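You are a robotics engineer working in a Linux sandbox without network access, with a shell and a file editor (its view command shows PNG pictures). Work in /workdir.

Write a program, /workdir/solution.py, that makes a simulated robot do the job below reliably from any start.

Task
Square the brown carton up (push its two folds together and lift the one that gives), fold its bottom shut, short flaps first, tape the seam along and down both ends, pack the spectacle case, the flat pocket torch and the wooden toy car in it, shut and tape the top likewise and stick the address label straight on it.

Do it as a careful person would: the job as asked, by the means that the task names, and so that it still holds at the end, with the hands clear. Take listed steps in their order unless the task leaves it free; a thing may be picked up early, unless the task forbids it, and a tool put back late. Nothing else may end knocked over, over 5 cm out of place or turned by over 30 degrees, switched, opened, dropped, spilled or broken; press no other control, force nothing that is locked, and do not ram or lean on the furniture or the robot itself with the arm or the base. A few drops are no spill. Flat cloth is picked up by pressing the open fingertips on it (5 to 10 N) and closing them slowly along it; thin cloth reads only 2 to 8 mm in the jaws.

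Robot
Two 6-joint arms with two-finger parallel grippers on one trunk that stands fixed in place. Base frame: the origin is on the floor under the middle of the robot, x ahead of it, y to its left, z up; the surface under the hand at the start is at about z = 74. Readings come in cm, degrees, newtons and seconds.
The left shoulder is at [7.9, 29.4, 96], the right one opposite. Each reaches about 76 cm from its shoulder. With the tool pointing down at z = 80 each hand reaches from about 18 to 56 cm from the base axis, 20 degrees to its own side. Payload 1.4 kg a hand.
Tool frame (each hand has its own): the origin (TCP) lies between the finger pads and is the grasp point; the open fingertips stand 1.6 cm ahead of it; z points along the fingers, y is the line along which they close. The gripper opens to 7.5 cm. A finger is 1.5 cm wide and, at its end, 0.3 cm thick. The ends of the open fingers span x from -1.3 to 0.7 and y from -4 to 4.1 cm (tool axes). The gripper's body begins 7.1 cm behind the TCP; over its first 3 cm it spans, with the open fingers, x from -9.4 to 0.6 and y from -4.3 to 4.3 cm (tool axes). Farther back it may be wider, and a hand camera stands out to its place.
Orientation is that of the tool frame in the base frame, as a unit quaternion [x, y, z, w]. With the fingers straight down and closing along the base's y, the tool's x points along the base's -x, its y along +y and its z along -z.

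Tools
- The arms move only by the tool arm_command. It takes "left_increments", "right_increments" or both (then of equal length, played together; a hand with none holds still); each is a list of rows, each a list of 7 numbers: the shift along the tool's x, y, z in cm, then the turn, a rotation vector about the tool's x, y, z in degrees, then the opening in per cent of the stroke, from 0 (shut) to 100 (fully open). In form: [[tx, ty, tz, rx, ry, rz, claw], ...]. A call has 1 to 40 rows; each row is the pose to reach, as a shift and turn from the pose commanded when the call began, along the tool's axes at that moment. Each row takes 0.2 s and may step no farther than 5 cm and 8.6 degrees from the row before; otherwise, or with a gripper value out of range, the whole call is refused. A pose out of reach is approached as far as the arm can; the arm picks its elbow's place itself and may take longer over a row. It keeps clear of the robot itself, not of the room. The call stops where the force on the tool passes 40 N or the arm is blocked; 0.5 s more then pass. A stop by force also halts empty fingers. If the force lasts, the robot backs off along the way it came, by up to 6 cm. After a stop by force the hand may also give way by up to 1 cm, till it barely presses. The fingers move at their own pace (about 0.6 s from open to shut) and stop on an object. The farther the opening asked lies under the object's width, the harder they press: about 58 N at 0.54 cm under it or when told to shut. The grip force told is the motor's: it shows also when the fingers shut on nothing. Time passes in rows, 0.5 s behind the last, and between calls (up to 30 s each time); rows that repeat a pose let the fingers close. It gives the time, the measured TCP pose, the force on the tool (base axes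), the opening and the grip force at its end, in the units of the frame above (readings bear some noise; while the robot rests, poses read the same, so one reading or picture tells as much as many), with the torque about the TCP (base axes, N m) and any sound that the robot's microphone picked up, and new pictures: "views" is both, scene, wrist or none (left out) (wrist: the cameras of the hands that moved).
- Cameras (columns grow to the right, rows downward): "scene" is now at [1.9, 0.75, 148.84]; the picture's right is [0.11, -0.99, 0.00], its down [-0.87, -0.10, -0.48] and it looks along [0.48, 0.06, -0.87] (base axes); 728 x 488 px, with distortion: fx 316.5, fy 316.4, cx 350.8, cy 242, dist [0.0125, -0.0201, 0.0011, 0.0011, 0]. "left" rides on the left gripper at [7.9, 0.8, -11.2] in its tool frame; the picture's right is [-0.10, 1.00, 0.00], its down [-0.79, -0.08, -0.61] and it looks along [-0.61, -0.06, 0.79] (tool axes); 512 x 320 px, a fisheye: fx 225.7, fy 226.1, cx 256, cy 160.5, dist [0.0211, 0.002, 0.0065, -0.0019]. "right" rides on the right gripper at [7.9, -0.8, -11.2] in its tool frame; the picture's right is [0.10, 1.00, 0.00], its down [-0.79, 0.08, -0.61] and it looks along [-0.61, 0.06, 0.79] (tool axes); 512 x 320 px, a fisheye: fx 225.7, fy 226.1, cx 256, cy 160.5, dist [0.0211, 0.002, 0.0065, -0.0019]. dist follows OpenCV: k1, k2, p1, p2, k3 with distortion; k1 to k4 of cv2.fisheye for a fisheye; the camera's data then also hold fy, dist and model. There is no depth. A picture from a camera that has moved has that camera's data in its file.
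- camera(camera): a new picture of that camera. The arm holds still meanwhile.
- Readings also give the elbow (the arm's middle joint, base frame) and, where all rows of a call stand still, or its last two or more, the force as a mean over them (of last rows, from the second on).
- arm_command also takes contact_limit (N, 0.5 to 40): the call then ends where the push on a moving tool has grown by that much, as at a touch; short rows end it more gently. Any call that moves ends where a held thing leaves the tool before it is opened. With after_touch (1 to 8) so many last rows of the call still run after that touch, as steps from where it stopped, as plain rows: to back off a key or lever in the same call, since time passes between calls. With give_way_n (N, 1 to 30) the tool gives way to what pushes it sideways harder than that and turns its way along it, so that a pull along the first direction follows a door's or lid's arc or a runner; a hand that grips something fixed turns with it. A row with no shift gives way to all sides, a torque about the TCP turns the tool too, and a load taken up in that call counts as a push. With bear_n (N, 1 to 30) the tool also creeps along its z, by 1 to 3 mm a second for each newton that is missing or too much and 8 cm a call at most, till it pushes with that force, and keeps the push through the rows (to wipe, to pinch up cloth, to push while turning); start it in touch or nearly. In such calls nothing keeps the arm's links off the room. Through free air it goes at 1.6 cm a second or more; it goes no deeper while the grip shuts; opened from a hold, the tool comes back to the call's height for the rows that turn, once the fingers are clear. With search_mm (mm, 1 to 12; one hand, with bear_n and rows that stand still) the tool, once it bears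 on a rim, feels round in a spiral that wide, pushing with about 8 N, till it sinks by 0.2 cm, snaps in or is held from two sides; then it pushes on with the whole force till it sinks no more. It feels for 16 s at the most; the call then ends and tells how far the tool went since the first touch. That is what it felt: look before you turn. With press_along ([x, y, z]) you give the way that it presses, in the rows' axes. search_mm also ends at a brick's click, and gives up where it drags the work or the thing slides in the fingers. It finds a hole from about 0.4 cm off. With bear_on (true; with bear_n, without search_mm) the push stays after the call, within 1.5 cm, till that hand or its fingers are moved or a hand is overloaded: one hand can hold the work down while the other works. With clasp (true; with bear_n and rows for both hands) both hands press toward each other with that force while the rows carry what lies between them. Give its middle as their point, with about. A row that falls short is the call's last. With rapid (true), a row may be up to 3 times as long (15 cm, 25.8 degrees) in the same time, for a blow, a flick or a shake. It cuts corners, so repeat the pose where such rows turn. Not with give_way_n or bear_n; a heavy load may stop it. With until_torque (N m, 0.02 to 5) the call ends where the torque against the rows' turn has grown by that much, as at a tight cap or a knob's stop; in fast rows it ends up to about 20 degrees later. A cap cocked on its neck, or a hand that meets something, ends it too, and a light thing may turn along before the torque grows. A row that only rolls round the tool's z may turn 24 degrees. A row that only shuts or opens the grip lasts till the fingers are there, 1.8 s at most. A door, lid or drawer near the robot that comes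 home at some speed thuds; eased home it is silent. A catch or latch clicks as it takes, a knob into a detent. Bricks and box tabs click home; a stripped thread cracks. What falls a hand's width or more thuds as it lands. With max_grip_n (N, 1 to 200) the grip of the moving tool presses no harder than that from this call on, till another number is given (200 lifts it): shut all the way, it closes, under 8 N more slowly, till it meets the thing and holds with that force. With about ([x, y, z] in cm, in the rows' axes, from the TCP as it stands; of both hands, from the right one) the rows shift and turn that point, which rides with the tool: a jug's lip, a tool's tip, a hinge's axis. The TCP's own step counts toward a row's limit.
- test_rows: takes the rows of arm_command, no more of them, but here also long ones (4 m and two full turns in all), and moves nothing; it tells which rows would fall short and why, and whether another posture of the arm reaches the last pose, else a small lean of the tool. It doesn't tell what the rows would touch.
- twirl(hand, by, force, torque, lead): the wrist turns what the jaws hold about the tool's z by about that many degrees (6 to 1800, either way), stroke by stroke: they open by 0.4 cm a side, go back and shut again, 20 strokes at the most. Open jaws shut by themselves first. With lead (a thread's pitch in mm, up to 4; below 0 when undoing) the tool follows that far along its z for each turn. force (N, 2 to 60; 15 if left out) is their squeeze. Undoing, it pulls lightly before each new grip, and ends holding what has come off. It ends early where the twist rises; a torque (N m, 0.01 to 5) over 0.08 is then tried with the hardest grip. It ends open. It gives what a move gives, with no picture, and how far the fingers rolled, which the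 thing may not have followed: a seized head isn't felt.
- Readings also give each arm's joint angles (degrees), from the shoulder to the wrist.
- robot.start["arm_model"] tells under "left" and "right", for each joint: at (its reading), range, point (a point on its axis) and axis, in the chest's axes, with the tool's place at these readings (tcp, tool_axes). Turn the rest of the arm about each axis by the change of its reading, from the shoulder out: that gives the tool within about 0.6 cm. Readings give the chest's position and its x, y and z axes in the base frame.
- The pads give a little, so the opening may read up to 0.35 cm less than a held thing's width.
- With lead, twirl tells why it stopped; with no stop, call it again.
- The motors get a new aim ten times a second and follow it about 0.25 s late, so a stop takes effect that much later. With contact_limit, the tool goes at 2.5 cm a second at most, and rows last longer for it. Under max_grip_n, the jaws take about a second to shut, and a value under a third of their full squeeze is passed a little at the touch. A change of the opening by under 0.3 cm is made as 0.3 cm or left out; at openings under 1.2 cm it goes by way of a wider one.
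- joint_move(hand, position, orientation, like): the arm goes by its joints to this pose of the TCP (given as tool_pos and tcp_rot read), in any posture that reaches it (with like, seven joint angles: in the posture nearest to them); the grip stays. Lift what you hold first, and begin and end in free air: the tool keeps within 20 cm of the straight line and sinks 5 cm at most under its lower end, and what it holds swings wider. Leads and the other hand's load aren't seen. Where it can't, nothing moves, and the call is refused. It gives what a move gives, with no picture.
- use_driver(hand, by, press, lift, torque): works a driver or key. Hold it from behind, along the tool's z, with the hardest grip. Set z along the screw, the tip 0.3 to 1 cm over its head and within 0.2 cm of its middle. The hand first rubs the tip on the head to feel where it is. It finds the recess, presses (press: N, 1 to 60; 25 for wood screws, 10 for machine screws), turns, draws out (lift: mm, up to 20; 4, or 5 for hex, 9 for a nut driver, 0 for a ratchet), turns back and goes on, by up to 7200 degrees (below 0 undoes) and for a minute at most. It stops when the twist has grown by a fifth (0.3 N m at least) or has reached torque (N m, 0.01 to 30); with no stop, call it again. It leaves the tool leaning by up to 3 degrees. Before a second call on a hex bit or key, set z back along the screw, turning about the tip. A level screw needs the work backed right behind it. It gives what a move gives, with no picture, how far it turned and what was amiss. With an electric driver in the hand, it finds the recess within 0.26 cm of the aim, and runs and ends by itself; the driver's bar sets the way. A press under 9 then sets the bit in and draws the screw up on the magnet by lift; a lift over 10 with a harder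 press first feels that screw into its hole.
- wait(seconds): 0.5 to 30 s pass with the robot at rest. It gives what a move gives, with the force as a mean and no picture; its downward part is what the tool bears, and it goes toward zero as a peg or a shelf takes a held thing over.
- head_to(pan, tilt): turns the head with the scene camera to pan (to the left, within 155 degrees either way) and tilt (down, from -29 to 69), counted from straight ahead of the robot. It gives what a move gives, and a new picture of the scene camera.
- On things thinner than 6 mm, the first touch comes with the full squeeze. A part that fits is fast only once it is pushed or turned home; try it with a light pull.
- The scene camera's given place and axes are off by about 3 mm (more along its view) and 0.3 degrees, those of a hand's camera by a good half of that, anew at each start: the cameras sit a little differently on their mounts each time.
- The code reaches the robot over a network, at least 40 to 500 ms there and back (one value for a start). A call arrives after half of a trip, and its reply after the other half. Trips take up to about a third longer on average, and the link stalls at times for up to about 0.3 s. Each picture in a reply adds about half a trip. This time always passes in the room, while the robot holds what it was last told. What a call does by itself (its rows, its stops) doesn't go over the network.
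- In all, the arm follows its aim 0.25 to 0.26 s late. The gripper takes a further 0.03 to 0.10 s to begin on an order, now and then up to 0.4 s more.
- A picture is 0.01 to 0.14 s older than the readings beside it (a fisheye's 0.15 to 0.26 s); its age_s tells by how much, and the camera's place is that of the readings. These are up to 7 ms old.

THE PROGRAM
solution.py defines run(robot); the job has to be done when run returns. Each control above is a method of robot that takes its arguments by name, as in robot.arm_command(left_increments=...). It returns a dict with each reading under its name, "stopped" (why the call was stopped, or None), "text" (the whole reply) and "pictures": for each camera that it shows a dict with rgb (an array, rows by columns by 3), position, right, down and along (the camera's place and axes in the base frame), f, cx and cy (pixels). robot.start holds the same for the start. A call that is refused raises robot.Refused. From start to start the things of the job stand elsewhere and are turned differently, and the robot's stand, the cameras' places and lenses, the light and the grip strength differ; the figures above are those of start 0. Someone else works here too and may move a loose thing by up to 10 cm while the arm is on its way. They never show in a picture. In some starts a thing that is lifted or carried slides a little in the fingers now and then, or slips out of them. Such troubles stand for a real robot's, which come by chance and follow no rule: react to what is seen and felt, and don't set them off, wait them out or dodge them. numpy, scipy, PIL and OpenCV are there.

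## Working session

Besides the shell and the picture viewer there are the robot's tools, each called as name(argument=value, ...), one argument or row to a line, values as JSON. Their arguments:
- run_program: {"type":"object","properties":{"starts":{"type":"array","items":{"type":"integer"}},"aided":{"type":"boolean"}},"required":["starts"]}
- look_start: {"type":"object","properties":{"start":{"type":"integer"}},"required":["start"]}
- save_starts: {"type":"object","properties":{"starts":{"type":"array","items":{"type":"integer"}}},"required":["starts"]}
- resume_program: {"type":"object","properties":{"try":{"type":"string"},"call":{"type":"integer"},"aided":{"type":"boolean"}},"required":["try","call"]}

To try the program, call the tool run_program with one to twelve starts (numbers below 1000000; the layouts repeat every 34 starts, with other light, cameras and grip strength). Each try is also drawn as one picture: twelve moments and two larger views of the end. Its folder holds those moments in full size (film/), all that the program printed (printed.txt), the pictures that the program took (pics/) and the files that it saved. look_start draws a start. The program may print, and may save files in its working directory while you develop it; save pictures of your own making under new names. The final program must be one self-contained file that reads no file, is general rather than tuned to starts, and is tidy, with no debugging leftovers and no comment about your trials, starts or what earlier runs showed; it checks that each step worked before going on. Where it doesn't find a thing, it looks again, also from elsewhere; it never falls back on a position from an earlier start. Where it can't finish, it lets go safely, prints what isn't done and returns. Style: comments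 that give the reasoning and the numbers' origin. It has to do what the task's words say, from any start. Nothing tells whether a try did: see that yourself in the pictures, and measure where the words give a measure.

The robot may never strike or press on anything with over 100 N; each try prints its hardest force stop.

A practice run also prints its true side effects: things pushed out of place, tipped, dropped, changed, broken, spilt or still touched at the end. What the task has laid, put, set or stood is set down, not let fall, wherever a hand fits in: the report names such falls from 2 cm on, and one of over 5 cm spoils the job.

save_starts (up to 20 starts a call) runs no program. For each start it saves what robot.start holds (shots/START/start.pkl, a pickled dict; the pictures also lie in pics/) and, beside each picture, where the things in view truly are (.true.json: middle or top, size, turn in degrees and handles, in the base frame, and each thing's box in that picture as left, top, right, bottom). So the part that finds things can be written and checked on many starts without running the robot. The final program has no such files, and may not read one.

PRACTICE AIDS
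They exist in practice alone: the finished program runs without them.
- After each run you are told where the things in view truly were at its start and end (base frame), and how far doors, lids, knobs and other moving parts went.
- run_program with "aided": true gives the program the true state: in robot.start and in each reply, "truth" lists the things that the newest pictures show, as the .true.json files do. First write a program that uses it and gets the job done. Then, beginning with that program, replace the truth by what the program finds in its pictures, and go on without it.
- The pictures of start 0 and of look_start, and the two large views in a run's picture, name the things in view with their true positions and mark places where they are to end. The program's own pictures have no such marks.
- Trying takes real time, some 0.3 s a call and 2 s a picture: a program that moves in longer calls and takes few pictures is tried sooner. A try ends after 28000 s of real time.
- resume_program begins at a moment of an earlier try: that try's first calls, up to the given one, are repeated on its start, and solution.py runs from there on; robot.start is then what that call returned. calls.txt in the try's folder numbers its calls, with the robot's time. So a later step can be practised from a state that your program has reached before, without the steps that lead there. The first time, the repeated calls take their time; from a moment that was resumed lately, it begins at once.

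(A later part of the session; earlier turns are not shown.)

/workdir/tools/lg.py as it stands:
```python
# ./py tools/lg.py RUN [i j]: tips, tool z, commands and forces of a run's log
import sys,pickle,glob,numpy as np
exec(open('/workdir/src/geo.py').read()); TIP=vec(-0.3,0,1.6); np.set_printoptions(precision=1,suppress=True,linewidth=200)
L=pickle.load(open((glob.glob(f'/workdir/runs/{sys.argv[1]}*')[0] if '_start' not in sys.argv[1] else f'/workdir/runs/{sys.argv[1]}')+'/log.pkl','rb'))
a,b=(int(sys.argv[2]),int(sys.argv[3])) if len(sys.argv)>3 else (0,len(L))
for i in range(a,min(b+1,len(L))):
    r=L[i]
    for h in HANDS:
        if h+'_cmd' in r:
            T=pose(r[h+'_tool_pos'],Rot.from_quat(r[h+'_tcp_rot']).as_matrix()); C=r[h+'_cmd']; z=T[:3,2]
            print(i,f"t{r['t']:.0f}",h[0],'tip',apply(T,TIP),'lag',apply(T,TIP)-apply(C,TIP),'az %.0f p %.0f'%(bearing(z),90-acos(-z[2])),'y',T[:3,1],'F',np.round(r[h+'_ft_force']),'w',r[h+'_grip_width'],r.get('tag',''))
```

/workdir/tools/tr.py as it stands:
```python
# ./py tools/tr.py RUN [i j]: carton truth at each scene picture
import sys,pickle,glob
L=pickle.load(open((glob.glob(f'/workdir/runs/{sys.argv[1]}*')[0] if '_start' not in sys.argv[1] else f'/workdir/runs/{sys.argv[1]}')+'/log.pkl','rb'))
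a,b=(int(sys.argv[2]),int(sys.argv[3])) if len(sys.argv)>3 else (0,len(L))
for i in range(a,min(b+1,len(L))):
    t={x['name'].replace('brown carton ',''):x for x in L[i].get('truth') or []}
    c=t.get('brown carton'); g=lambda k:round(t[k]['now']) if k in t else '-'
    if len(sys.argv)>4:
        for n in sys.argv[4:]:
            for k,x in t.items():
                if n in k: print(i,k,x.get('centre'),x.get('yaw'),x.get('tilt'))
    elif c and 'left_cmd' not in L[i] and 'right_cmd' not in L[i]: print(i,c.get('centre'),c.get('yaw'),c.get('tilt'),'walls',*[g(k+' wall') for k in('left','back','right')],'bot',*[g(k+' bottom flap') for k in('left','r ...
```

```bash
cd /workdir && ./show 069_start0 150 12;  ./py tools/lg.py 069_start0 0 30 | cut -c1-130
```

```text
## 069_start0
#174 t518 r [  8.8 -57.1 107.3] e [ 1.1 -0.4 -3.6] 1 F [ 1.  2. -2.] w 0.0  right hand out of reach, approached as far as the arm can: row 4 (row 4: j
  plan -1.2 slide the carton ((30, 30, 0), (30, 10, 0)) l label@2=-0.7 r reach@6=2.8
#178 t558 l [54.4 16.7 83.6] e [4.4 6.1 2.4] 10 F [-0. -0. -0.] w 0.0 stopped in row 22 (left hand): the force on the tool passed its limit at 40 N (t
  !! margin 179 right -9.6 [-86.   7. -25.  98.   1.  -4.] leave_folds
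#179 t560 l [52.6 19.7 86.9] e [ 0.9  0.1 -3.8] 0 F [ 3.  0. -1.] w 0.0  right hand out of reach, approached as far as the arm can: row 3 (row 3: join
#179 t560 r [  9.1 -56.7 106.7] e [ 1.4  0.1 -4.2] 0 F [ 1.  2. -2.] w 0.0  right hand out of reach, approached as far as the arm can: row 3 (row 3: j
  plan -1.2 slide the carton ((30, 30, 0), (30, 10, 0)) l label@2=-0.7 r reach@6=2.8
#183 t600 l [56.8 18.5 80.3] e [ 6.9  7.9 -1. ] 22 F [-1.  4.  2.] w 0.0 stopped in row 23 (left hand): the force on the tool passed its limit at 47 N
  !! margin 184 right -9.6 [-86.   7. -25.  98.   1.  -4.] leave_folds
#184 t602 l [54.6 20.8 85.2] e [ 0.4 -0.7 -2.1] 3 F [ 3. -1. -1.] w 0.0  right hand out of reach, approached as far as the arm can: row 4 (row 4: join
#184 t602 r [  8.8 -56.8 107. ] e [ 1.  -0.1 -3.9] 1 F [-0. -0. -0.] w 0.0  right hand out of reach, approached as far as the arm can: row 4 (row 4: j
FAILED Failed('the carton did not open') ['square_up:1490']
1 t3 l tip [  9.3  54.6 102.4] lag [-0.1  0.2  0. ] az 84 p 80 y [-1.   0.1  0. ] F [ 1. -0. -0.] w 7.5 
2 t7 r tip [  9.6 -54.6 102.5] lag [ 0.2 -0.2  0.1] az -82 p 80 y [ 1.   0.1 -0. ] F [ 0. -0.  0.] w 7.5 
4 t20 l tip [27.8  6.9 79.7] lag [-0.  -0.   0.1] az -82 p 90 y [-0.3  1.  -0. ] F [-0.  1.  2.] w 7.5 
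6 t21 l tip [27.2  6.1 79.6] lag [ 0.1 -0.   0.1] az 163 p 90 y [-0.3  0.9  0. ] F [-1.  1. -1.] w 7.5 
7 t22 l tip [27.   6.  75.1] lag [-0.  -0.1  0.1] az -35 p 90 y [-0.3  0.9 -0. ] F [-0.  1.  1.] w 7.5 
8 t25 l tip [27.   6.1 75.1] lag [-0.1 -0.   0.1] az 100 p 90 y [-0.3  0.9  0. ] F [-3.  1.  2.] w 3.35 
9 t26 l tip [27.   6.1 79.4] lag [-0.  0. -0.] az 100 p 90 y [-0.3  0.9  0. ] F [ 0. -0. -1.] w 3.35 
10 t29 l tip [28.2 11.8 79.6] lag [-0. -0. -0.] az 138 p 90 y [0.5 0.9 0. ] F [-2.  0. -2.] w 3.35 
11 t30 l tip [28.3 11.8 76.5] lag [ 0.1 -0.1  0.2] az 75 p 90 y [0.5 0.9 0. ] F [ 0. -1. -0.] w 3.35 
12 t31 l tip [28.1 11.9 75.2] lag [-0.1 -0.1  0.4] az 131 p 90 y [0.5 0.9 0. ] F [-1.  0. 10.] w 3.35 
13 t32 l tip [28.2 11.9 74.8] lag [-0.  -0.1  0.1] az -150 p 90 y [ 0.5  0.9 -0. ] F [-1.  1. -1.] w 7.5 
14 t34 l tip [28.2 12.  80.2] lag [ 0.   0.1 -0.1] az 165 p 90 y [ 0.5  0.9 -0. ] F [-0.  0. -1.] w 7.5 
15 t38 l tip [  9.5  54.5 102.3] lag [ 0.1  0.1 -0. ] az 83 p 80 y [-1.   0.1  0. ] F [1. 1. 0.] w 7.5 moved wooden toy car
16 t41 r tip [ 34.9 -58.9  79.8] lag [-0.1  0.   0.1] az 10 p 70 y [-0.2  1.   0. ] F [1. 0. 0.] w 7.5 
18 t42 r tip [ 34.1 -61.5  79.7] lag [-0.1  0.   0. ] az 13 p 70 y [-0.2  1.  -0. ] F [-2.  2.  1.] w 7.5 
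20 t43 r tip [ 35.  -61.6  79.7] lag [ 0.  -0.2  0. ] az 13 p 70 y [-0.2  1.  -0. ] F [-2.  2.  0.] w 7.5 
21 t45 r tip [ 34.9 -61.3  75.2] lag [ 0. -0.  0.] az 14 p 70 y [-0.2  1.   0. ] F [-1.  0.  2.] w 7.5 
22 t46 r tip [ 35.  -61.5  75.1] lag [ 0.1 -0.2 -0.1] az 12 p 70 y [-0.2  1.  -0. ] F [ 0. -1.  2.] w 2.2 
23 t48 r tip [ 34.4 -61.3  80.2] lag [-0.4 -0.1 -0.5] az 13 p 72 y [-0.2  1.   0. ] F [ 0. -0. -5.] w 2.45 
24 t49 r tip [ 32.9 -66.3  79.5] lag [-0.5 -0.2 -0.2] az 9 p 72 y [-0.2  1.  -0. ] F [ 1. -0. -4.] w 2.17 
25 t50 r tip [ 34.2 -66.6  76.8] lag [ 0.9 -0.5  0.4] az 8 p 68 y [-0.2  1.  -0. ] F [-1.  0.  1.] w 2.2 
26 t52 r tip [ 34.  -66.5  75.7] lag [ 1.6 -0.9  0.9] az 8 p 68 y [-0.2  1.  -0. ] F [-3.  1. 11.] w 2.17 
27 t53 r tip [ 33.  -65.2  75.2] lag [0.5 0.4 0.5] az 16 p 70 y [-0.2  1.   0. ] F [-0.  2. 10.] w 7.44 
28 t54 r tip [ 32.6 -65.5  80.1] lag [ 0.2  0.1 -0.1] az 14 p 72 y [-0.2  1.   0. ] F [-1.  2. -1.] w 7.47 
29 t58 r tip [  9.5 -54.6 102.3] lag [ 0.1 -0.3 -0.1] az -80 p 80 y [1.  0.1 0. ] F [ 1. -2.  1.] w 7.47 moved tape gun
30 t69 l tip [36.9  1.9 80.2] lag [ 0.  0. -0.] az -63 p 68 y [ 0.   0.9 -0.3] F [ 0. -1.  1.] w 0.0 
```

```bash
cd /workdir && ./py tools/lg.py 069_start0 30 50 | cut -c1-110; ./py tools/tr.py 069_start0 28 52; echo; ./py tools/lg.py 066_start3 0 24 | cut -c1-110; ./py tools/tr.py 066_start3 0 24
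```

```text
30 t69 l tip [36.9  1.9 80.2] lag [ 0.  0. -0.] az -63 p 68 y [ 0.   0.9 -0.3] F [ 0. -1.  1.] w 0.0 
31 t72 r tip [ 37.3 -41.6  80.3] lag [-0.1  0.1  0.1] az 75 p 59 y [-0.1  0.9  0.5] F [-1.  1.  1.] w 0.0 
33 t74 l tip [36.9  1.9 76. ] lag [ 0.  -0.   0.1] az -64 p 68 y [ 0.   0.9 -0.3] F [-0.  0.  1.] w 0.0 
33 t74 r tip [ 37.3 -41.8  75.7] lag [-0.1 -0.   0.1] az 74 p 58 y [-0.1  0.9  0.5] F [-2.  1.  2.] w 0.0 
34 t75 l tip [36.9  1.9 75.7] lag [0.  0.  0.1] az -64 p 68 y [ 0.   0.9 -0.3] F [-0.  1.  1.] w 0.0 
34 t75 r tip [ 37.4 -41.9  75.5] lag [-0.1 -0.1  0.1] az 74 p 58 y [-0.1  0.9  0.5] F [0. 0. 1.] w 0.0 
35 t76 l tip [36.9  1.9 75.3] lag [0.  0.1 0. ] az -64 p 68 y [ 0.   0.9 -0.3] F [-2.  0.  0.] w 0.0 
35 t76 r tip [ 37.4 -41.9  75.1] lag [-0.  -0.   0.1] az 74 p 58 y [-0.1  0.9  0.5] F [0. 0. 1.] w 0.0 
36 t76 l tip [36.9  1.9 75.1] lag [0.  0.1 0.1] az -64 p 68 y [ 0.   0.9 -0.3] F [-0.  0.  1.] w 0.0 
36 t76 r tip [ 37.4 -41.8  74.9] lag [-0.   0.   0.2] az 74 p 58 y [-0.1  0.9  0.5] F [-0.  0.  0.] w 0.0 
37 t77 l tip [36.9  1.9 74.8] lag [0.  0.1 0.1] az -64 p 68 y [ 0.   0.9 -0.3] F [-1.  0.  1.] w 0.0 
37 t77 r tip [ 37.3 -41.8  74.5] lag [-0.1 -0.   0. ] az 74 p 58 y [-0.1  0.9  0.5] F [-1.  1.  1.] w 0.0 
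38 t78 l tip [36.9  1.9 74.7] lag [0.  0.  0.3] az -64 p 68 y [ 0.   0.9 -0.3] F [-0.  1.  4.] w 0.0 
38 t78 r tip [ 37.3 -41.9  74.3] lag [-0.1 -0.1  0.1] az 74 p 58 y [-0.1  0.9  0.5] F [-1.  0.  0.] w 0.0 
39 t79 l tip [36.8  1.8 74.6] lag [-0.1 -0.1  0.5] az -65 p 67 y [ 0.   0.9 -0.3] F [-0.  3.  9.] w 0.0 
39 t79 r tip [ 37.4 -41.9  74. ] lag [-0.  -0.1  0.1] az 74 p 58 y [-0.1  0.9  0.5] F [0. 1. 1.] w 0.0 
40 t80 r tip [ 37.4 -41.9  73.7] lag [-0.1 -0.1  0.1] az 74 p 58 y [-0.1  0.9  0.5] F [-2. -0.  3.] w 0.0 
41 t80 r tip [ 37.4 -41.8  73.6] lag [-0.   0.   0.3] az 74 p 58 y [-0.1  0.9  0.5] F [-1. -1.  7.] w 0.0 
42 t82 l tip [36.9  0.9 75.1] lag [ 0.1 -0.   0.1] az -64 p 67 y [ 0.1  0.9 -0.3] F [ 0.  1. -1.] w 0.0 
42 t82 r tip [ 37.3 -40.7  74.1] lag [-0.1  0.  -0.2] az 74 p 59 y [-0.1  0.9  0.5] F [ 1. -1. -1.] w 0.0 
43 t82 l tip [36.9  0.9 75.1] lag [ 0.1 -0.   0.1] az -64 p 67 y [ 0.1  0.9 -0.3] F [-1. -0.  1.] w 0.0 
43 t82 r tip [ 37.3 -40.7  74.3] lag [-0.1 -0.  -0.2] az 74 p 59 y [-0.1  0.9  0.5] F [ 0. -2. -0.] w 0.0 
44 t83 l tip [36.8  0.8 75. ] lag [-0.  -0.1  0.1] az -65 p 68 y [ 0.1  0.9 -0.3] F [-1. -0.  1.] w 0.0 
44 t83 r tip [ 37.3 -40.7  74.3] lag [-0.1 -0.  -0.2] az 74 p 59 y [-0.1  0.9  0.5] F [ 1. -2. -2.] w 0.0 
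45 t85 l tip [37.5 -3.2 76.1] lag [-0.   0.1 -0. ] az -67 p 62 y [ 0.1  0.9 -0.4] F [-2.  1.  1.] w 0.0 
45 t85 r tip [ 36.5 -37.   75.1] lag [-0.1 -0.2 -0.2] az 78 p 54 y [-0.1  0.8  0.6] F [ 1. -2. -0.] w 0.0 
46 t86 l tip [37.4 -4.3 75.6] lag [0.  0.7 0.2] az -66 p 65 y [ 0.1  0.9 -0.4] F [-2.  6.  8.] w 0.0 
46 t86 r tip [ 36.6 -35.8  75. ] lag [-0.2 -0.3  0.3] az 77 p 55 y [-0.1  0.8  0.6] F [ 1. -5.  6.] w 0.0 
47 t88 l tip [37.8 -4.4 75.4] lag [-1.7  0.9  0.4] az -75 p 67 y [ 0.   0.9 -0.4] F [-6. 10. 19.] w 0.0 
47 t88 r tip [ 37.5 -35.6  74.7] lag [-1.4  0.4  0.5] az 81 p 55 y [-0.   0.8  0.6] F [-4. -3.  8.] w 0.0 
48 t89 l tip [38.7 -4.9 75.4] lag [-3.   0.8  0.7] az -82 p 66 y [ 0.   0.9 -0.4] F [-8. 11. 22.] w 0.0 
48 t89 r tip [ 39.3 -35.9  74.7] lag [-1.8  0.4  0.9] az 82 p 54 y [-0.   0.8  0.6] F [-5. -5. 11.] w 0.0 
49 t90 l tip [39.7 -5.2 75.3] lag [-4.2  0.8  1. ] az -90 p 66 y [ 0.   0.9 -0.4] F [-10.  10.  24.] w 0.0 
49 t90 r tip [ 40.9 -36.1  74.6] lag [-2.4  0.5  1.2] az 84 p 54 y [-0.   0.8  0.6] F [-6. -6. 14.] w 0.0 
50 t92 l tip [41.3 -5.6 75.2] lag [-4.7  0.8  1.2] az -93 p 66 y [ 0.   0.9 -0.4] F [-11.   9.  24.] w 0.0 
50 t92 r tip [ 42.8 -36.5  74.6] lag [-2.6  0.5  1.5] az 85 p 54 y [0.  0.8 0.6] F [-6. -6. 15.] w 0.0 
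32 [37.0, -12.0, 74.2] -90.0 0 walls 2 178 2 bot 0 0 0 0 top 0 0 - 0 

1 t3 l tip [  9.5  54.4 102.4] lag [0. 0. 0.] az 84 p 80 y [-1.   0.1  0. ] F [-0.  0. -1.] w 7.49 
2 t6 r tip [  9.4 -54.4 102.2] lag [-0.1 -0.  -0.2] az -84 p 80 y [ 1.   0.1 -0. ] F [-0. -1. -0.] w 7.49 
4 t14 l tip [46.8 -2.9 80.2] lag [0.2 0.1 0. ] az -89 p 60 y [-0.   0.9 -0.5] F [-0. -0.  0.] w 0.0 
5 t17 r tip [ 47.1 -46.4  80.4] lag [-0.1  0.1  0.2] az 65 p 68 y [-0.1  0.9  0.3] F [0. 1. 0.] w 0.0 
7 t19 l tip [46.5 -3.  75.7] lag [0.  0.1 0. ] az -89 p 60 y [-0.   0.9 -0.5] F [0. 0. 0.] w 0.0 
7 t19 r tip [ 47.2 -46.6  75.5] lag [-0.1  0.1  0.2] az 66 p 68 y [-0.1  0.9  0.3] F [0. 0. 0.] w 0.0 
8 t20 l tip [46.5 -3.  75.4] lag [0.  0.1 0.1] az -89 p 60 y [-0.   0.9 -0.5] F [-1.  1.  1.] w 0.0 
8 t20 r tip [ 47.2 -46.7  75.2] lag [-0.1  0.1  0.2] az 66 p 68 y [-0.1  0.9  0.3] F [-1. -0.  1.] w 0.0 
9 t21 l tip [46.5 -3.  75. ] lag [ 0.   0.1 -0. ] az -89 p 60 y [-0.   0.9 -0.5] F [0. 0. 0.] w 0.0 
9 t21 r tip [ 47.2 -46.7  74.9] lag [-0.1  0.1  0.2] az 66 p 68 y [-0.1  0.9  0.3] F [-0.  1.  0.] w 0.0 
10 t21 l tip [46.5 -3.  74.8] lag [0.  0.1 0. ] az -89 p 60 y [-0.   0.9 -0.5] F [-0.  0.  0.] w 0.0 
10 t21 r tip [ 47.2 -46.7  74.6] lag [-0.1  0.1  0.1] az 66 p 68 y [-0.1  0.9  0.3] F [-4.  2.  1.] w 0.0 
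11 t22 l tip [46.5 -3.  74.5] lag [0.  0.1 0.1] az -89 p 60 y [-0.   0.9 -0.5] F [-1.  0.  1.] w 0.0 
11 t22 r tip [ 47.3 -46.7  74.3] lag [-0.   0.   0.1] az 66 p 68 y [-0.1  0.9  0.3] F [-2.  0.  0.] w 0.0 
12 t23 l tip [46.6 -3.  74.3] lag [0.1 0.1 0.2] az -89 p 60 y [-0.   0.9 -0.5] F [-0.  0.  2.] w 0.0 
12 t23 r tip [ 47.2 -46.7  74.2] lag [-0.   0.   0.3] az 66 p 68 y [-0.1  0.9  0.3] F [ 0. -1.  4.] w 0.0 
13 t24 l tip [46.5 -3.1 74.2] lag [-0.   0.   0.4] az -90 p 60 y [-0.   0.9 -0.5] F [1. 2. 5.] w 0.0 
13 t24 r tip [ 47.3 -46.6  74.1] lag [-0.   0.1  0.5] az 66 p 67 y [-0.1  0.9  0.3] F [ 1. -1.  8.] w 0.0 
14 t25 l tip [46.4 -3.1 74.2] lag [-0.  -0.   0.6] az -90 p 59 y [-0.   0.9 -0.5] F [-1.  3.  7.] w 0.0 
15 t26 l tip [46.6 -4.  74.5] lag [-0.  -0.   0.1] az -90 p 60 y [-0.   0.9 -0.5] F [ 2. -1. -0.] w 0.0 
15 t26 r tip [ 47.1 -45.6  74.8] lag [-0.1 -0.  -0.2] az 66 p 68 y [-0.1  0.9  0.3] F [-1.  1.  0.] w 0.0 
16 t27 l tip [46.6 -4.  74.4] lag [-0.1 -0.   0.1] az -90 p 60 y [-0.   0.9 -0.5] F [-2.  2.  0.] w 0.0 
16 t27 r tip [ 47.1 -45.6  74.9] lag [-0.1 -0.  -0.3] az 65 p 68 y [-0.1  0.9  0.3] F [ 0. -1. -1.] w 0.0 
17 t28 l tip [46.6 -4.  74.4] lag [-0.1 -0.   0.1] az -90 p 60 y [-0.   0.9 -0.5] F [-2.  1.  0.] w 0.0 
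17 t28 r tip [ 47.2 -45.6  75. ] lag [-0.  -0.  -0.3] az 65 p 68 y [-0.1  0.9  0.3] F [ 2. -0. -1.] w 0.0 
18 t30 l tip [46.6 -5.9 74.4] lag [-0.4  2.  -1.2] az -89 p 60 y [-0.   0.9 -0.5] F [ 0.  7. -0.] w 0.0 
18 t30 r tip [ 47.  -43.5  75.1] lag [ 0.6 -2.4 -0.8] az 67 p 67 y [-0.1  0.9  0.3] F [ 1. -9.  0.] w 0.0 
20 t40 l tip [46.7 -5.8 74.4] lag [-0.   0.7 -0.4] az -90 p 52 y [-0.   0.8 -0.6] F [2. 4. 2.] w 0.0 
20 t40 r tip [ 46.5 -24.3  90. ] lag [-0.2 -0.8 -0.3] az 68 p 68 y [-0.1  0.9  0.3] F [ 2. -3.  1.] w 0.0 
21 t44 l tip [46.7 -6.  74.3] lag [ 0. -0. -0.] az -89 p 60 y [-0.   0.9 -0.5] F [1. 1. 1.] w 0.0 
21 t44 r tip [ 47.  -40.5  84.6] lag [-0.1 -0.3  0. ] az 64 p 69 y [-0.1  0.9  0.3] F [-3.  0.  1.] w 0.0 
22 t46 l tip [44.5 -2.8 81.3] lag [-0.   0.1 -0.1] az -89 p 60 y [-0.   0.9 -0.5] F [ 2. -2. -0.] w 0.0 
22 t46 r tip [ 44.9 -43.1  91.4] lag [-0.1  0.  -0.2] az 66 p 68 y [-0.1  0.9  0.3] F [ 0. -1. -1.] w 0.0 
24 t49 r tip [  9.5 -54.3 102.2] lag [ 0.1  0.  -0.1] az -82 p 80 y [ 1.   0.1 -0. ] F [ 0. -0. -0.] w 0.0 
0 [47.0, -17.0, 74.2] -90.0 0 walls 2 178 - bot 0 - 0 0 top 0 - 0 0 
3 [47.0, -17.0, 74.2] -90.0 0 walls - - - bot - - - - top - - - - survey
6 [47.0, -17.0, 74.2] -90.0 0 walls 2 178 - bot 0 - 0 0 top 0 - 0 0 
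19 [46.8, -17.7, 74.4] -91.0 1 walls 106 74 - bot 0 - 0 0 top 1 - 0 0 
23 [47.0, -17.4, 74.2] -90.0 0 walls 40 140 - bot 0 0 0 0 top 1 - 0 0 square_up
```

```bash
cd /workdir && ./show 069_start8 220 12; ./py tools/lg.py 069_start8 0 16 | cut -c1-120; ./py tools/tr.py 069_start8 0 16 torch; echo; grep -v '^ *$' runs/069_start1/printed.txt | cut -c1-200 | tail -8;  ./py tools/lg.py 069_start1 0 40 | cut -c1-120 | tail -12; ./py tools/tr.py 069_start1 0 40 torch
```

```text
## 069_start8
== survey #3 t8 cpu1
== moved flat pocket torch #17 t39 cpu2
   seen [ 52.4 -15.2  74.9] -89 -4 moved [0.4 6.9] err [-0.3  0.2  1.1] 1 true shear [2.0] tilt 0
#48 t115 l [35.7  4.1 81.1] e [0. 0. 0.] 0 F [ 0. -0. -0.] w 2.67 stopped in row 3 (left hand): the held thing left the tool; the commanded pose is now the  stopped in row 3 (left hand): the held thing left the tool; the
FAILED Stopped('a move was stopped: stopped in row 3 (left hand): the held thing left the tool; the commanded pose is now the measured one') ['square_up:1473', 'make_room:1299', 'move_good:1228', 'take_good:1186']
1 t3 l tip [  9.4  54.5 102.3] lag [-0.1  0.1 -0. ] az 83 p 80 y [-1.   0.1  0. ] F [ 0. -1.  0.] w 7.5 
2 t7 r tip [  9.6 -54.4 102.3] lag [ 0.2 -0.  -0.1] az -80 p 80 y [1.  0.1 0. ] F [ 0. -2.  1.] w 7.5 
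4 t15 r tip [56.3 -1.1 80.7] lag [-0.1  0.  -0.1] az -1 p 58 y [-0.3  0.9 -0.2] F [-3. -3.  0.] w 7.5 
6 t17 r tip [57.9  0.6 81.4] lag [0.5 0.3 0.5] az -1 p 57 y [-0.3  0.9 -0.2] F [-4. -4.  1.] w 7.5 
7 t18 r tip [56.8  0.  80.1] lag [-0.   0.  -0.2] az -3 p 58 y [-0.3  0.9 -0.2] F [ 4.  2. -1.] w 7.5 
8 t19 r tip [57.5  0.5 80.9] lag [ 0.2  0.2 -0. ] az -2 p 57 y [-0.3  0.9 -0.2] F [-4. -3. -1.] w 7.5 
9 t21 r tip [57.   0.1 76.3] lag [-0.1 -0.   0. ] az -3 p 58 y [-0.3  0.9 -0.2] F [3. 2. 3.] w 7.5 
10 t24 r tip [57.2  0.3 76.6] lag [0.1 0.2 0.2] az -3 p 58 y [-0.3  0.9 -0.2] F [-4. -4.  2.] w 5.16 
11 t25 r tip [57.1  0.2 80.7] lag [-0.   0.1 -0.1] az -3 p 58 y [-0.3  0.9 -0.2] F [-2. -1. -2.] w 5.16 
12 t27 r tip [41.   5.9 80.8] lag [-0.1  0.2 -0. ] az -20 p 59 y [-0.   1.  -0.2] F [ 2.  1. -0.] w 5.16 
13 t29 r tip [41.   5.9 77.6] lag [-0.1  0.2  0.1] az -19 p 58 y [-0.   1.  -0.2] F [-0. -1. -0.] w 5.16 
14 t30 r tip [41.   5.7 76.2] lag [-0.1  0.2  0.1] az -19 p 58 y [-0.   1.  -0.2] F [0. 1. 0.] w 5.16 
15 t32 r tip [41.1  5.8 76.1] lag [-0.   0.2  0. ] az -20 p 58 y [-0.   1.  -0.2] F [-1. -1.  0.] w 7.47 
16 t34 r tip [41.1  5.8 81.4] lag [-0.1  0.2 -0.3] az -20 p 58 y [-0.   1.  -0.2] F [-1. -0. -1.] w 7.47 
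0 flat pocket torch [55.4, -1.6, 75.5] -163.0 0
1 flat pocket torch [55.4, -1.6, 75.5] -163.0 0
2 flat pocket torch [55.4, -1.6, 75.5] -163.0 0
3 flat pocket torch [55.4, -1.6, 75.5] -163.0 0
4 flat pocket torch [55.4, -1.6, 75.5] -163.0 0
5 flat pocket torch [55.4, -1.6, 75.5] -163.0 0
6 flat pocket torch [55.4, -1.6, 75.5] -163.0 0
7 flat pocket torch [55.4, -1.6, 75.5] -163.0 0
8 flat pocket torch [55.4, -1.6, 75.5] -163.0 0
9 flat pocket torch [55.4, -1.6, 75.5] -163.0 0
10 flat pocket torch [55.6, -2.2, 75.6] -163.0 2
11 flat pocket torch [55.3, -2.5, 79.5] -163.0 2
12 flat pocket torch [41.4, 5.2, 81.9] 179.0 4
13 flat pocket torch [40.2, 3.7, 77.1] 179.0 5
14 flat pocket torch [40.2, 3.6, 75.8] 179.0 5
15 flat pocket torch [40.2, 3.6, 75.5] 179.0 0
16 flat pocket torch [40.2, 3.6, 75.5] 179.0 0

== survey #3 t8 cpu1
== moved tape gun #15 t28 cpu2
   seen [49.5 -9.  75.1] -85 -5 moved [-1.2  6.1] err [-0.2  0.4  1.4] 2 true shear [2.0] tilt 0
#56 t112 l [46.  10.9 79.7] e [-0.1 -0.  -2. ] 0 F [-0.  0. -0.] w 2.88 stopped in row 2 (left hand): the held thing left the tool; the commanded pose is now the  stopped in row 2 (left hand): the hel
FAILED Stopped('a move was stopped: stopped in row 2 (left hand): the held thing left the tool; the commanded pose is now the measured one') ['square_up:1473', 'make_room:1299', 'move_good:1228', 'tak
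32 t54 l tip [50.2 -5.9 77.7] lag [-0.   0.2 -0. ] az -71 p 45 y [ 0.6  0.7 -0.5] F [-3.  2.  1.] w 0.0 
32 t54 r tip [ 50.7 -29.2  76.5] lag [-0.  -0.2 -0. ] az 78 p 44 y [-0.2  0.7  0.7] F [-3.  1.  1.] w 0.0 
33 t55 l tip [50.3 -7.3 78.6] lag [-0.   0.1  0.1] az -72 p 41 y [ 0.6  0.6 -0.5] F [-0.  0.  0.] w 0.0 
33 t55 r tip [ 50.2 -27.9  76.8] lag [ 0.1 -0.2 -0. ] az 80 p 41 y [-0.2  0.7  0.7] F [-3.  0.  0.] w 0.0 
34 t62 l tip [49.9 -2.9 75.4] lag [ 0.9 -1.8  1.9] az -71 p 44 y [ 0.5  0.7 -0.5] F [-1. -3.  5.] w 0.0 
34 t62 r tip [ 50.2 -14.7  88.5] lag [-0.1 -0.   0. ] az 69 p 54 y [-0.3  0.8  0.5] F [-1. -0.  0.] w 0.0 
36 t74 l tip [49.9 -2.8 75.3] lag [ 1.  -2.4  2.3] az -68 p 51 y [ 0.5  0.8 -0.4] F [-1. -1. 12.] w 0.0 
36 t74 r tip [ 52.5 -29.6  84.3] lag [0.  0.1 0.1] az 67 p 55 y [-0.3  0.8  0.5] F [-2. -0.  0.] w 0.0 
37 t76 l tip [46.4  2.5 79.9] lag [ 0.  -0.  -0.1] az -66 p 58 y [ 0.5  0.8 -0.3] F [ 2. -1. -1.] w 0.0 
37 t76 r tip [ 50.8 -32.6  91. ] lag [ 0.   0.  -0.3] az 67 p 55 y [-0.3  0.8  0.5] F [ 2. -0. -1.] w 0.0 
39 t82 l tip [  9.5  54.5 102.4] lag [0.  0.1 0.1] az 81 p 80 y [-1.   0.1 -0. ] F [0. 1. 0.] w 0.0 
40 t85 r tip [  9.5 -54.5 102.5] lag [ 0.1 -0.1  0.1] az -82 p 80 y [ 1.   0.2 -0. ] F [ 0. -2.  1.] w 0.0 
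0 flat pocket torch [46.6, 11.4, 75.5] -27.0 0
1 flat pocket torch [46.6, 11.4, 75.5] -27.0 0
2 flat pocket torch [46.6, 11.4, 75.5] -27.0 0
3 flat pocket torch [46.6, 11.4, 75.5] -27.0 0
4 flat pocket torch [46.6, 11.4, 75.5] -27.0 0
5 flat pocket torch [46.6, 11.4, 75.5] -27.0 0
6 flat pocket torch [46.6, 11.4, 75.5] -27.0 0
7 flat pocket torch [46.6, 11.4, 75.5] -27.0 0
8 flat pocket torch [46.6, 11.4, 75.5] -27.0 0
9 flat pocket torch [46.6, 11.4, 75.5] -27.0 0
10 flat pocket torch [46.6, 11.4, 75.5] -27.0 0
11 flat pocket torch [46.6, 11.4, 75.5] -27.0 0
12 flat pocket torch [46.6, 11.4, 75.5] -27.0 0
13 flat pocket torch [46.6, 11.4, 75.5] -27.0 0
14 flat pocket torch [46.6, 11.4, 75.5] -27.0 0
15 flat pocket torch [46.6, 11.4, 75.5] -27.0 0
16 flat pocket torch [46.6, 11.4, 75.5] -27.0 0
17 flat pocket torch [46.6, 11.4, 75.5] -27.0 0
18 flat pocket torch [46.6, 11.4, 75.5] -27.0 0
19 flat pocket torch [46.6, 11.4, 75.5] -27.0 0
20 flat pocket torch [46.6, 11.4, 75.5] -27.0 0
21 flat pocket torch [46.6, 11.4, 75.5] -27.0 0
22 flat pocket torch [46.6, 11.4, 75.5] -27.0 0
23 flat pocket torch [46.6, 11.4, 75.5] -27.0 0
24 flat pocket torch [46.6, 11.4, 75.5] -27.0 0
25 flat pocket torch [46.6, 11.4, 75.5] -27.0 0
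26 flat pocket torch [46.6, 11.4, 75.5] -27.0 0
27 flat pocket torch [46.6, 11.4, 75.5] -27.0 0
28 flat pocket torch [46.6, 11.4, 75.5] -27.0 0
29 flat pocket torch [46.6, 11.4, 75.5] -27.0 0
30 flat pocket torch [46.6, 11.4, 75.5] -27.0 0
31 flat pocket torch [46.7, 11.5, 75.5] -26.0 0
32 flat pocket torch [46.7, 11.5, 75.5] -26.0 0
33 flat pocket torch [46.7, 11.5, 75.5] -26.0 0
34 flat pocket torch [46.6, 12.0, 75.5] -22.0 0
35 flat pocket torch [46.6, 12.0, 75.5] -22.0 0
36 flat pocket torch [46.6, 12.0, 75.5] -22.0 0
37 flat pocket torch [46.4, 13.2, 75.5] -12.0 0
38 flat pocket torch [46.4, 13.2, 75.5] -12.0 0
39 flat pocket torch [46.4, 13.2, 75.5] -12.0 0
40 flat pocket torch [46.4, 13.2, 75.5] -12.0 0
```

```bash
cd /workdir && ./py tools/lg.py 069_start1 48 56 | cut -c1-120; ./py tools/tr.py 069_start1 50 57 torch; echo; ./py tools/lg.py 069_start8 42 48 | cut -c1-120; ./py tools/tr.py 069_start8 44 49 torch; ls runs/069_start1/pics | tail -8
```

```text
48 t102 l tip [46.6 13.1 76.3] lag [-0.2  0.2  0.3] az -103 p 78 y [ 0.2  1.  -0.2] F [2. 2. 5.] w 0.0 
49 t104 l tip [46.6 13.1 76.4] lag [-0.2  0.3  0.4] az -103 p 78 y [ 0.2  1.  -0.2] F [ 0. -0.  1.] w 7.48 
50 t105 l tip [46.7 13.  81.2] lag [-0.1  0.1 -0.3] az -101 p 78 y [ 0.2  1.  -0.2] F [ 1.  1. -2.] w 7.48 
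51 t106 l tip [46.6 13.  80.5] lag [-0.   0.1  0.1] az -102 p 78 y [ 0.2  1.  -0.2] F [-3.  2.  0.] w 7.48 
53 t107 l tip [46.  10.6 80.4] lag [-0.2  0.   0.2] az -103 p 78 y [ 0.2  1.  -0.2] F [-2.  1.  1.] w 7.48 
54 t108 l tip [46.2 10.6 75.9] lag [-0.   0.   0.3] az -103 p 78 y [ 0.2  1.  -0.2] F [0. 1. 1.] w 7.48 
55 t111 l tip [46.2 10.6 75.8] lag [-0.   0.1  0.1] az -102 p 78 y [ 0.2  1.  -0.2] F [ 0. -0. -0.] w 5.04 
56 t112 l tip [46.2 10.5 78.2] lag [-0.1 -0.  -2. ] az -102 p 78 y [ 0.2  1.  -0.2] F [-0.  0. -0.] w 2.88 
50 flat pocket torch [45.9, 11.1, 75.5] -12.0 0
51 flat pocket torch [45.9, 11.1, 75.5] -12.0 0
52 flat pocket torch [45.9, 11.1, 75.5] -12.0 0
53 flat pocket torch [45.9, 11.1, 75.5] -12.0 0
54 flat pocket torch [45.9, 11.1, 75.5] -12.0 0
55 flat pocket torch [45.8, 10.8, 75.5] -13.0 0
56 flat pocket torch [45.5, 10.3, 75.5] -10.0 0
57 flat pocket torch [45.5, 10.3, 75.5] -10.0 0

43 t107 l tip [36.2  6.1 79.8] lag [-0.1  0.1  0.2] az -153 p 90 y [-0.  1. -0.] F [-1.  1.  0.] w 7.5 
45 t109 l tip [36.   4.  79.6] lag [-0.  -0.   0.1] az -19 p 90 y [ 0.  1. -0.] F [-2.  1.  0.] w 7.5 
46 t111 l tip [36.   4.  75.2] lag [-0.  -0.1  0.2] az -0 p 90 y [0. 1. 0.] F [ 0. -1.  0.] w 7.5 
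47 t113 l tip [36.   4.1 75.1] lag [-0.  -0.   0.2] az 135 p 90 y [0. 1. 0.] F [-2.  2.  0.] w 5.04 
48 t115 l tip [36.   4.1 79.5] lag [0. 0. 0.] az 116 p 90 y [0. 1. 0.] F [ 0. -0. -0.] w 2.67 
44 flat pocket torch [39.9, 5.7, 75.5] -180.0 0
45 flat pocket torch [39.9, 5.7, 75.5] -180.0 0
46 flat pocket torch [39.9, 5.7, 75.5] -180.0 0
47 flat pocket torch [40.0, 5.4, 75.5] -179.0 1
48 flat pocket torch [39.8, 5.5, 75.5] -179.0 0
49 flat pocket torch [39.8, 5.5, 75.5] -179.0 0
055_left.json
055_left.png
057_left.json
057_left.png
065_left.json
065_left.png
071_scene.json
071_scene.png
```

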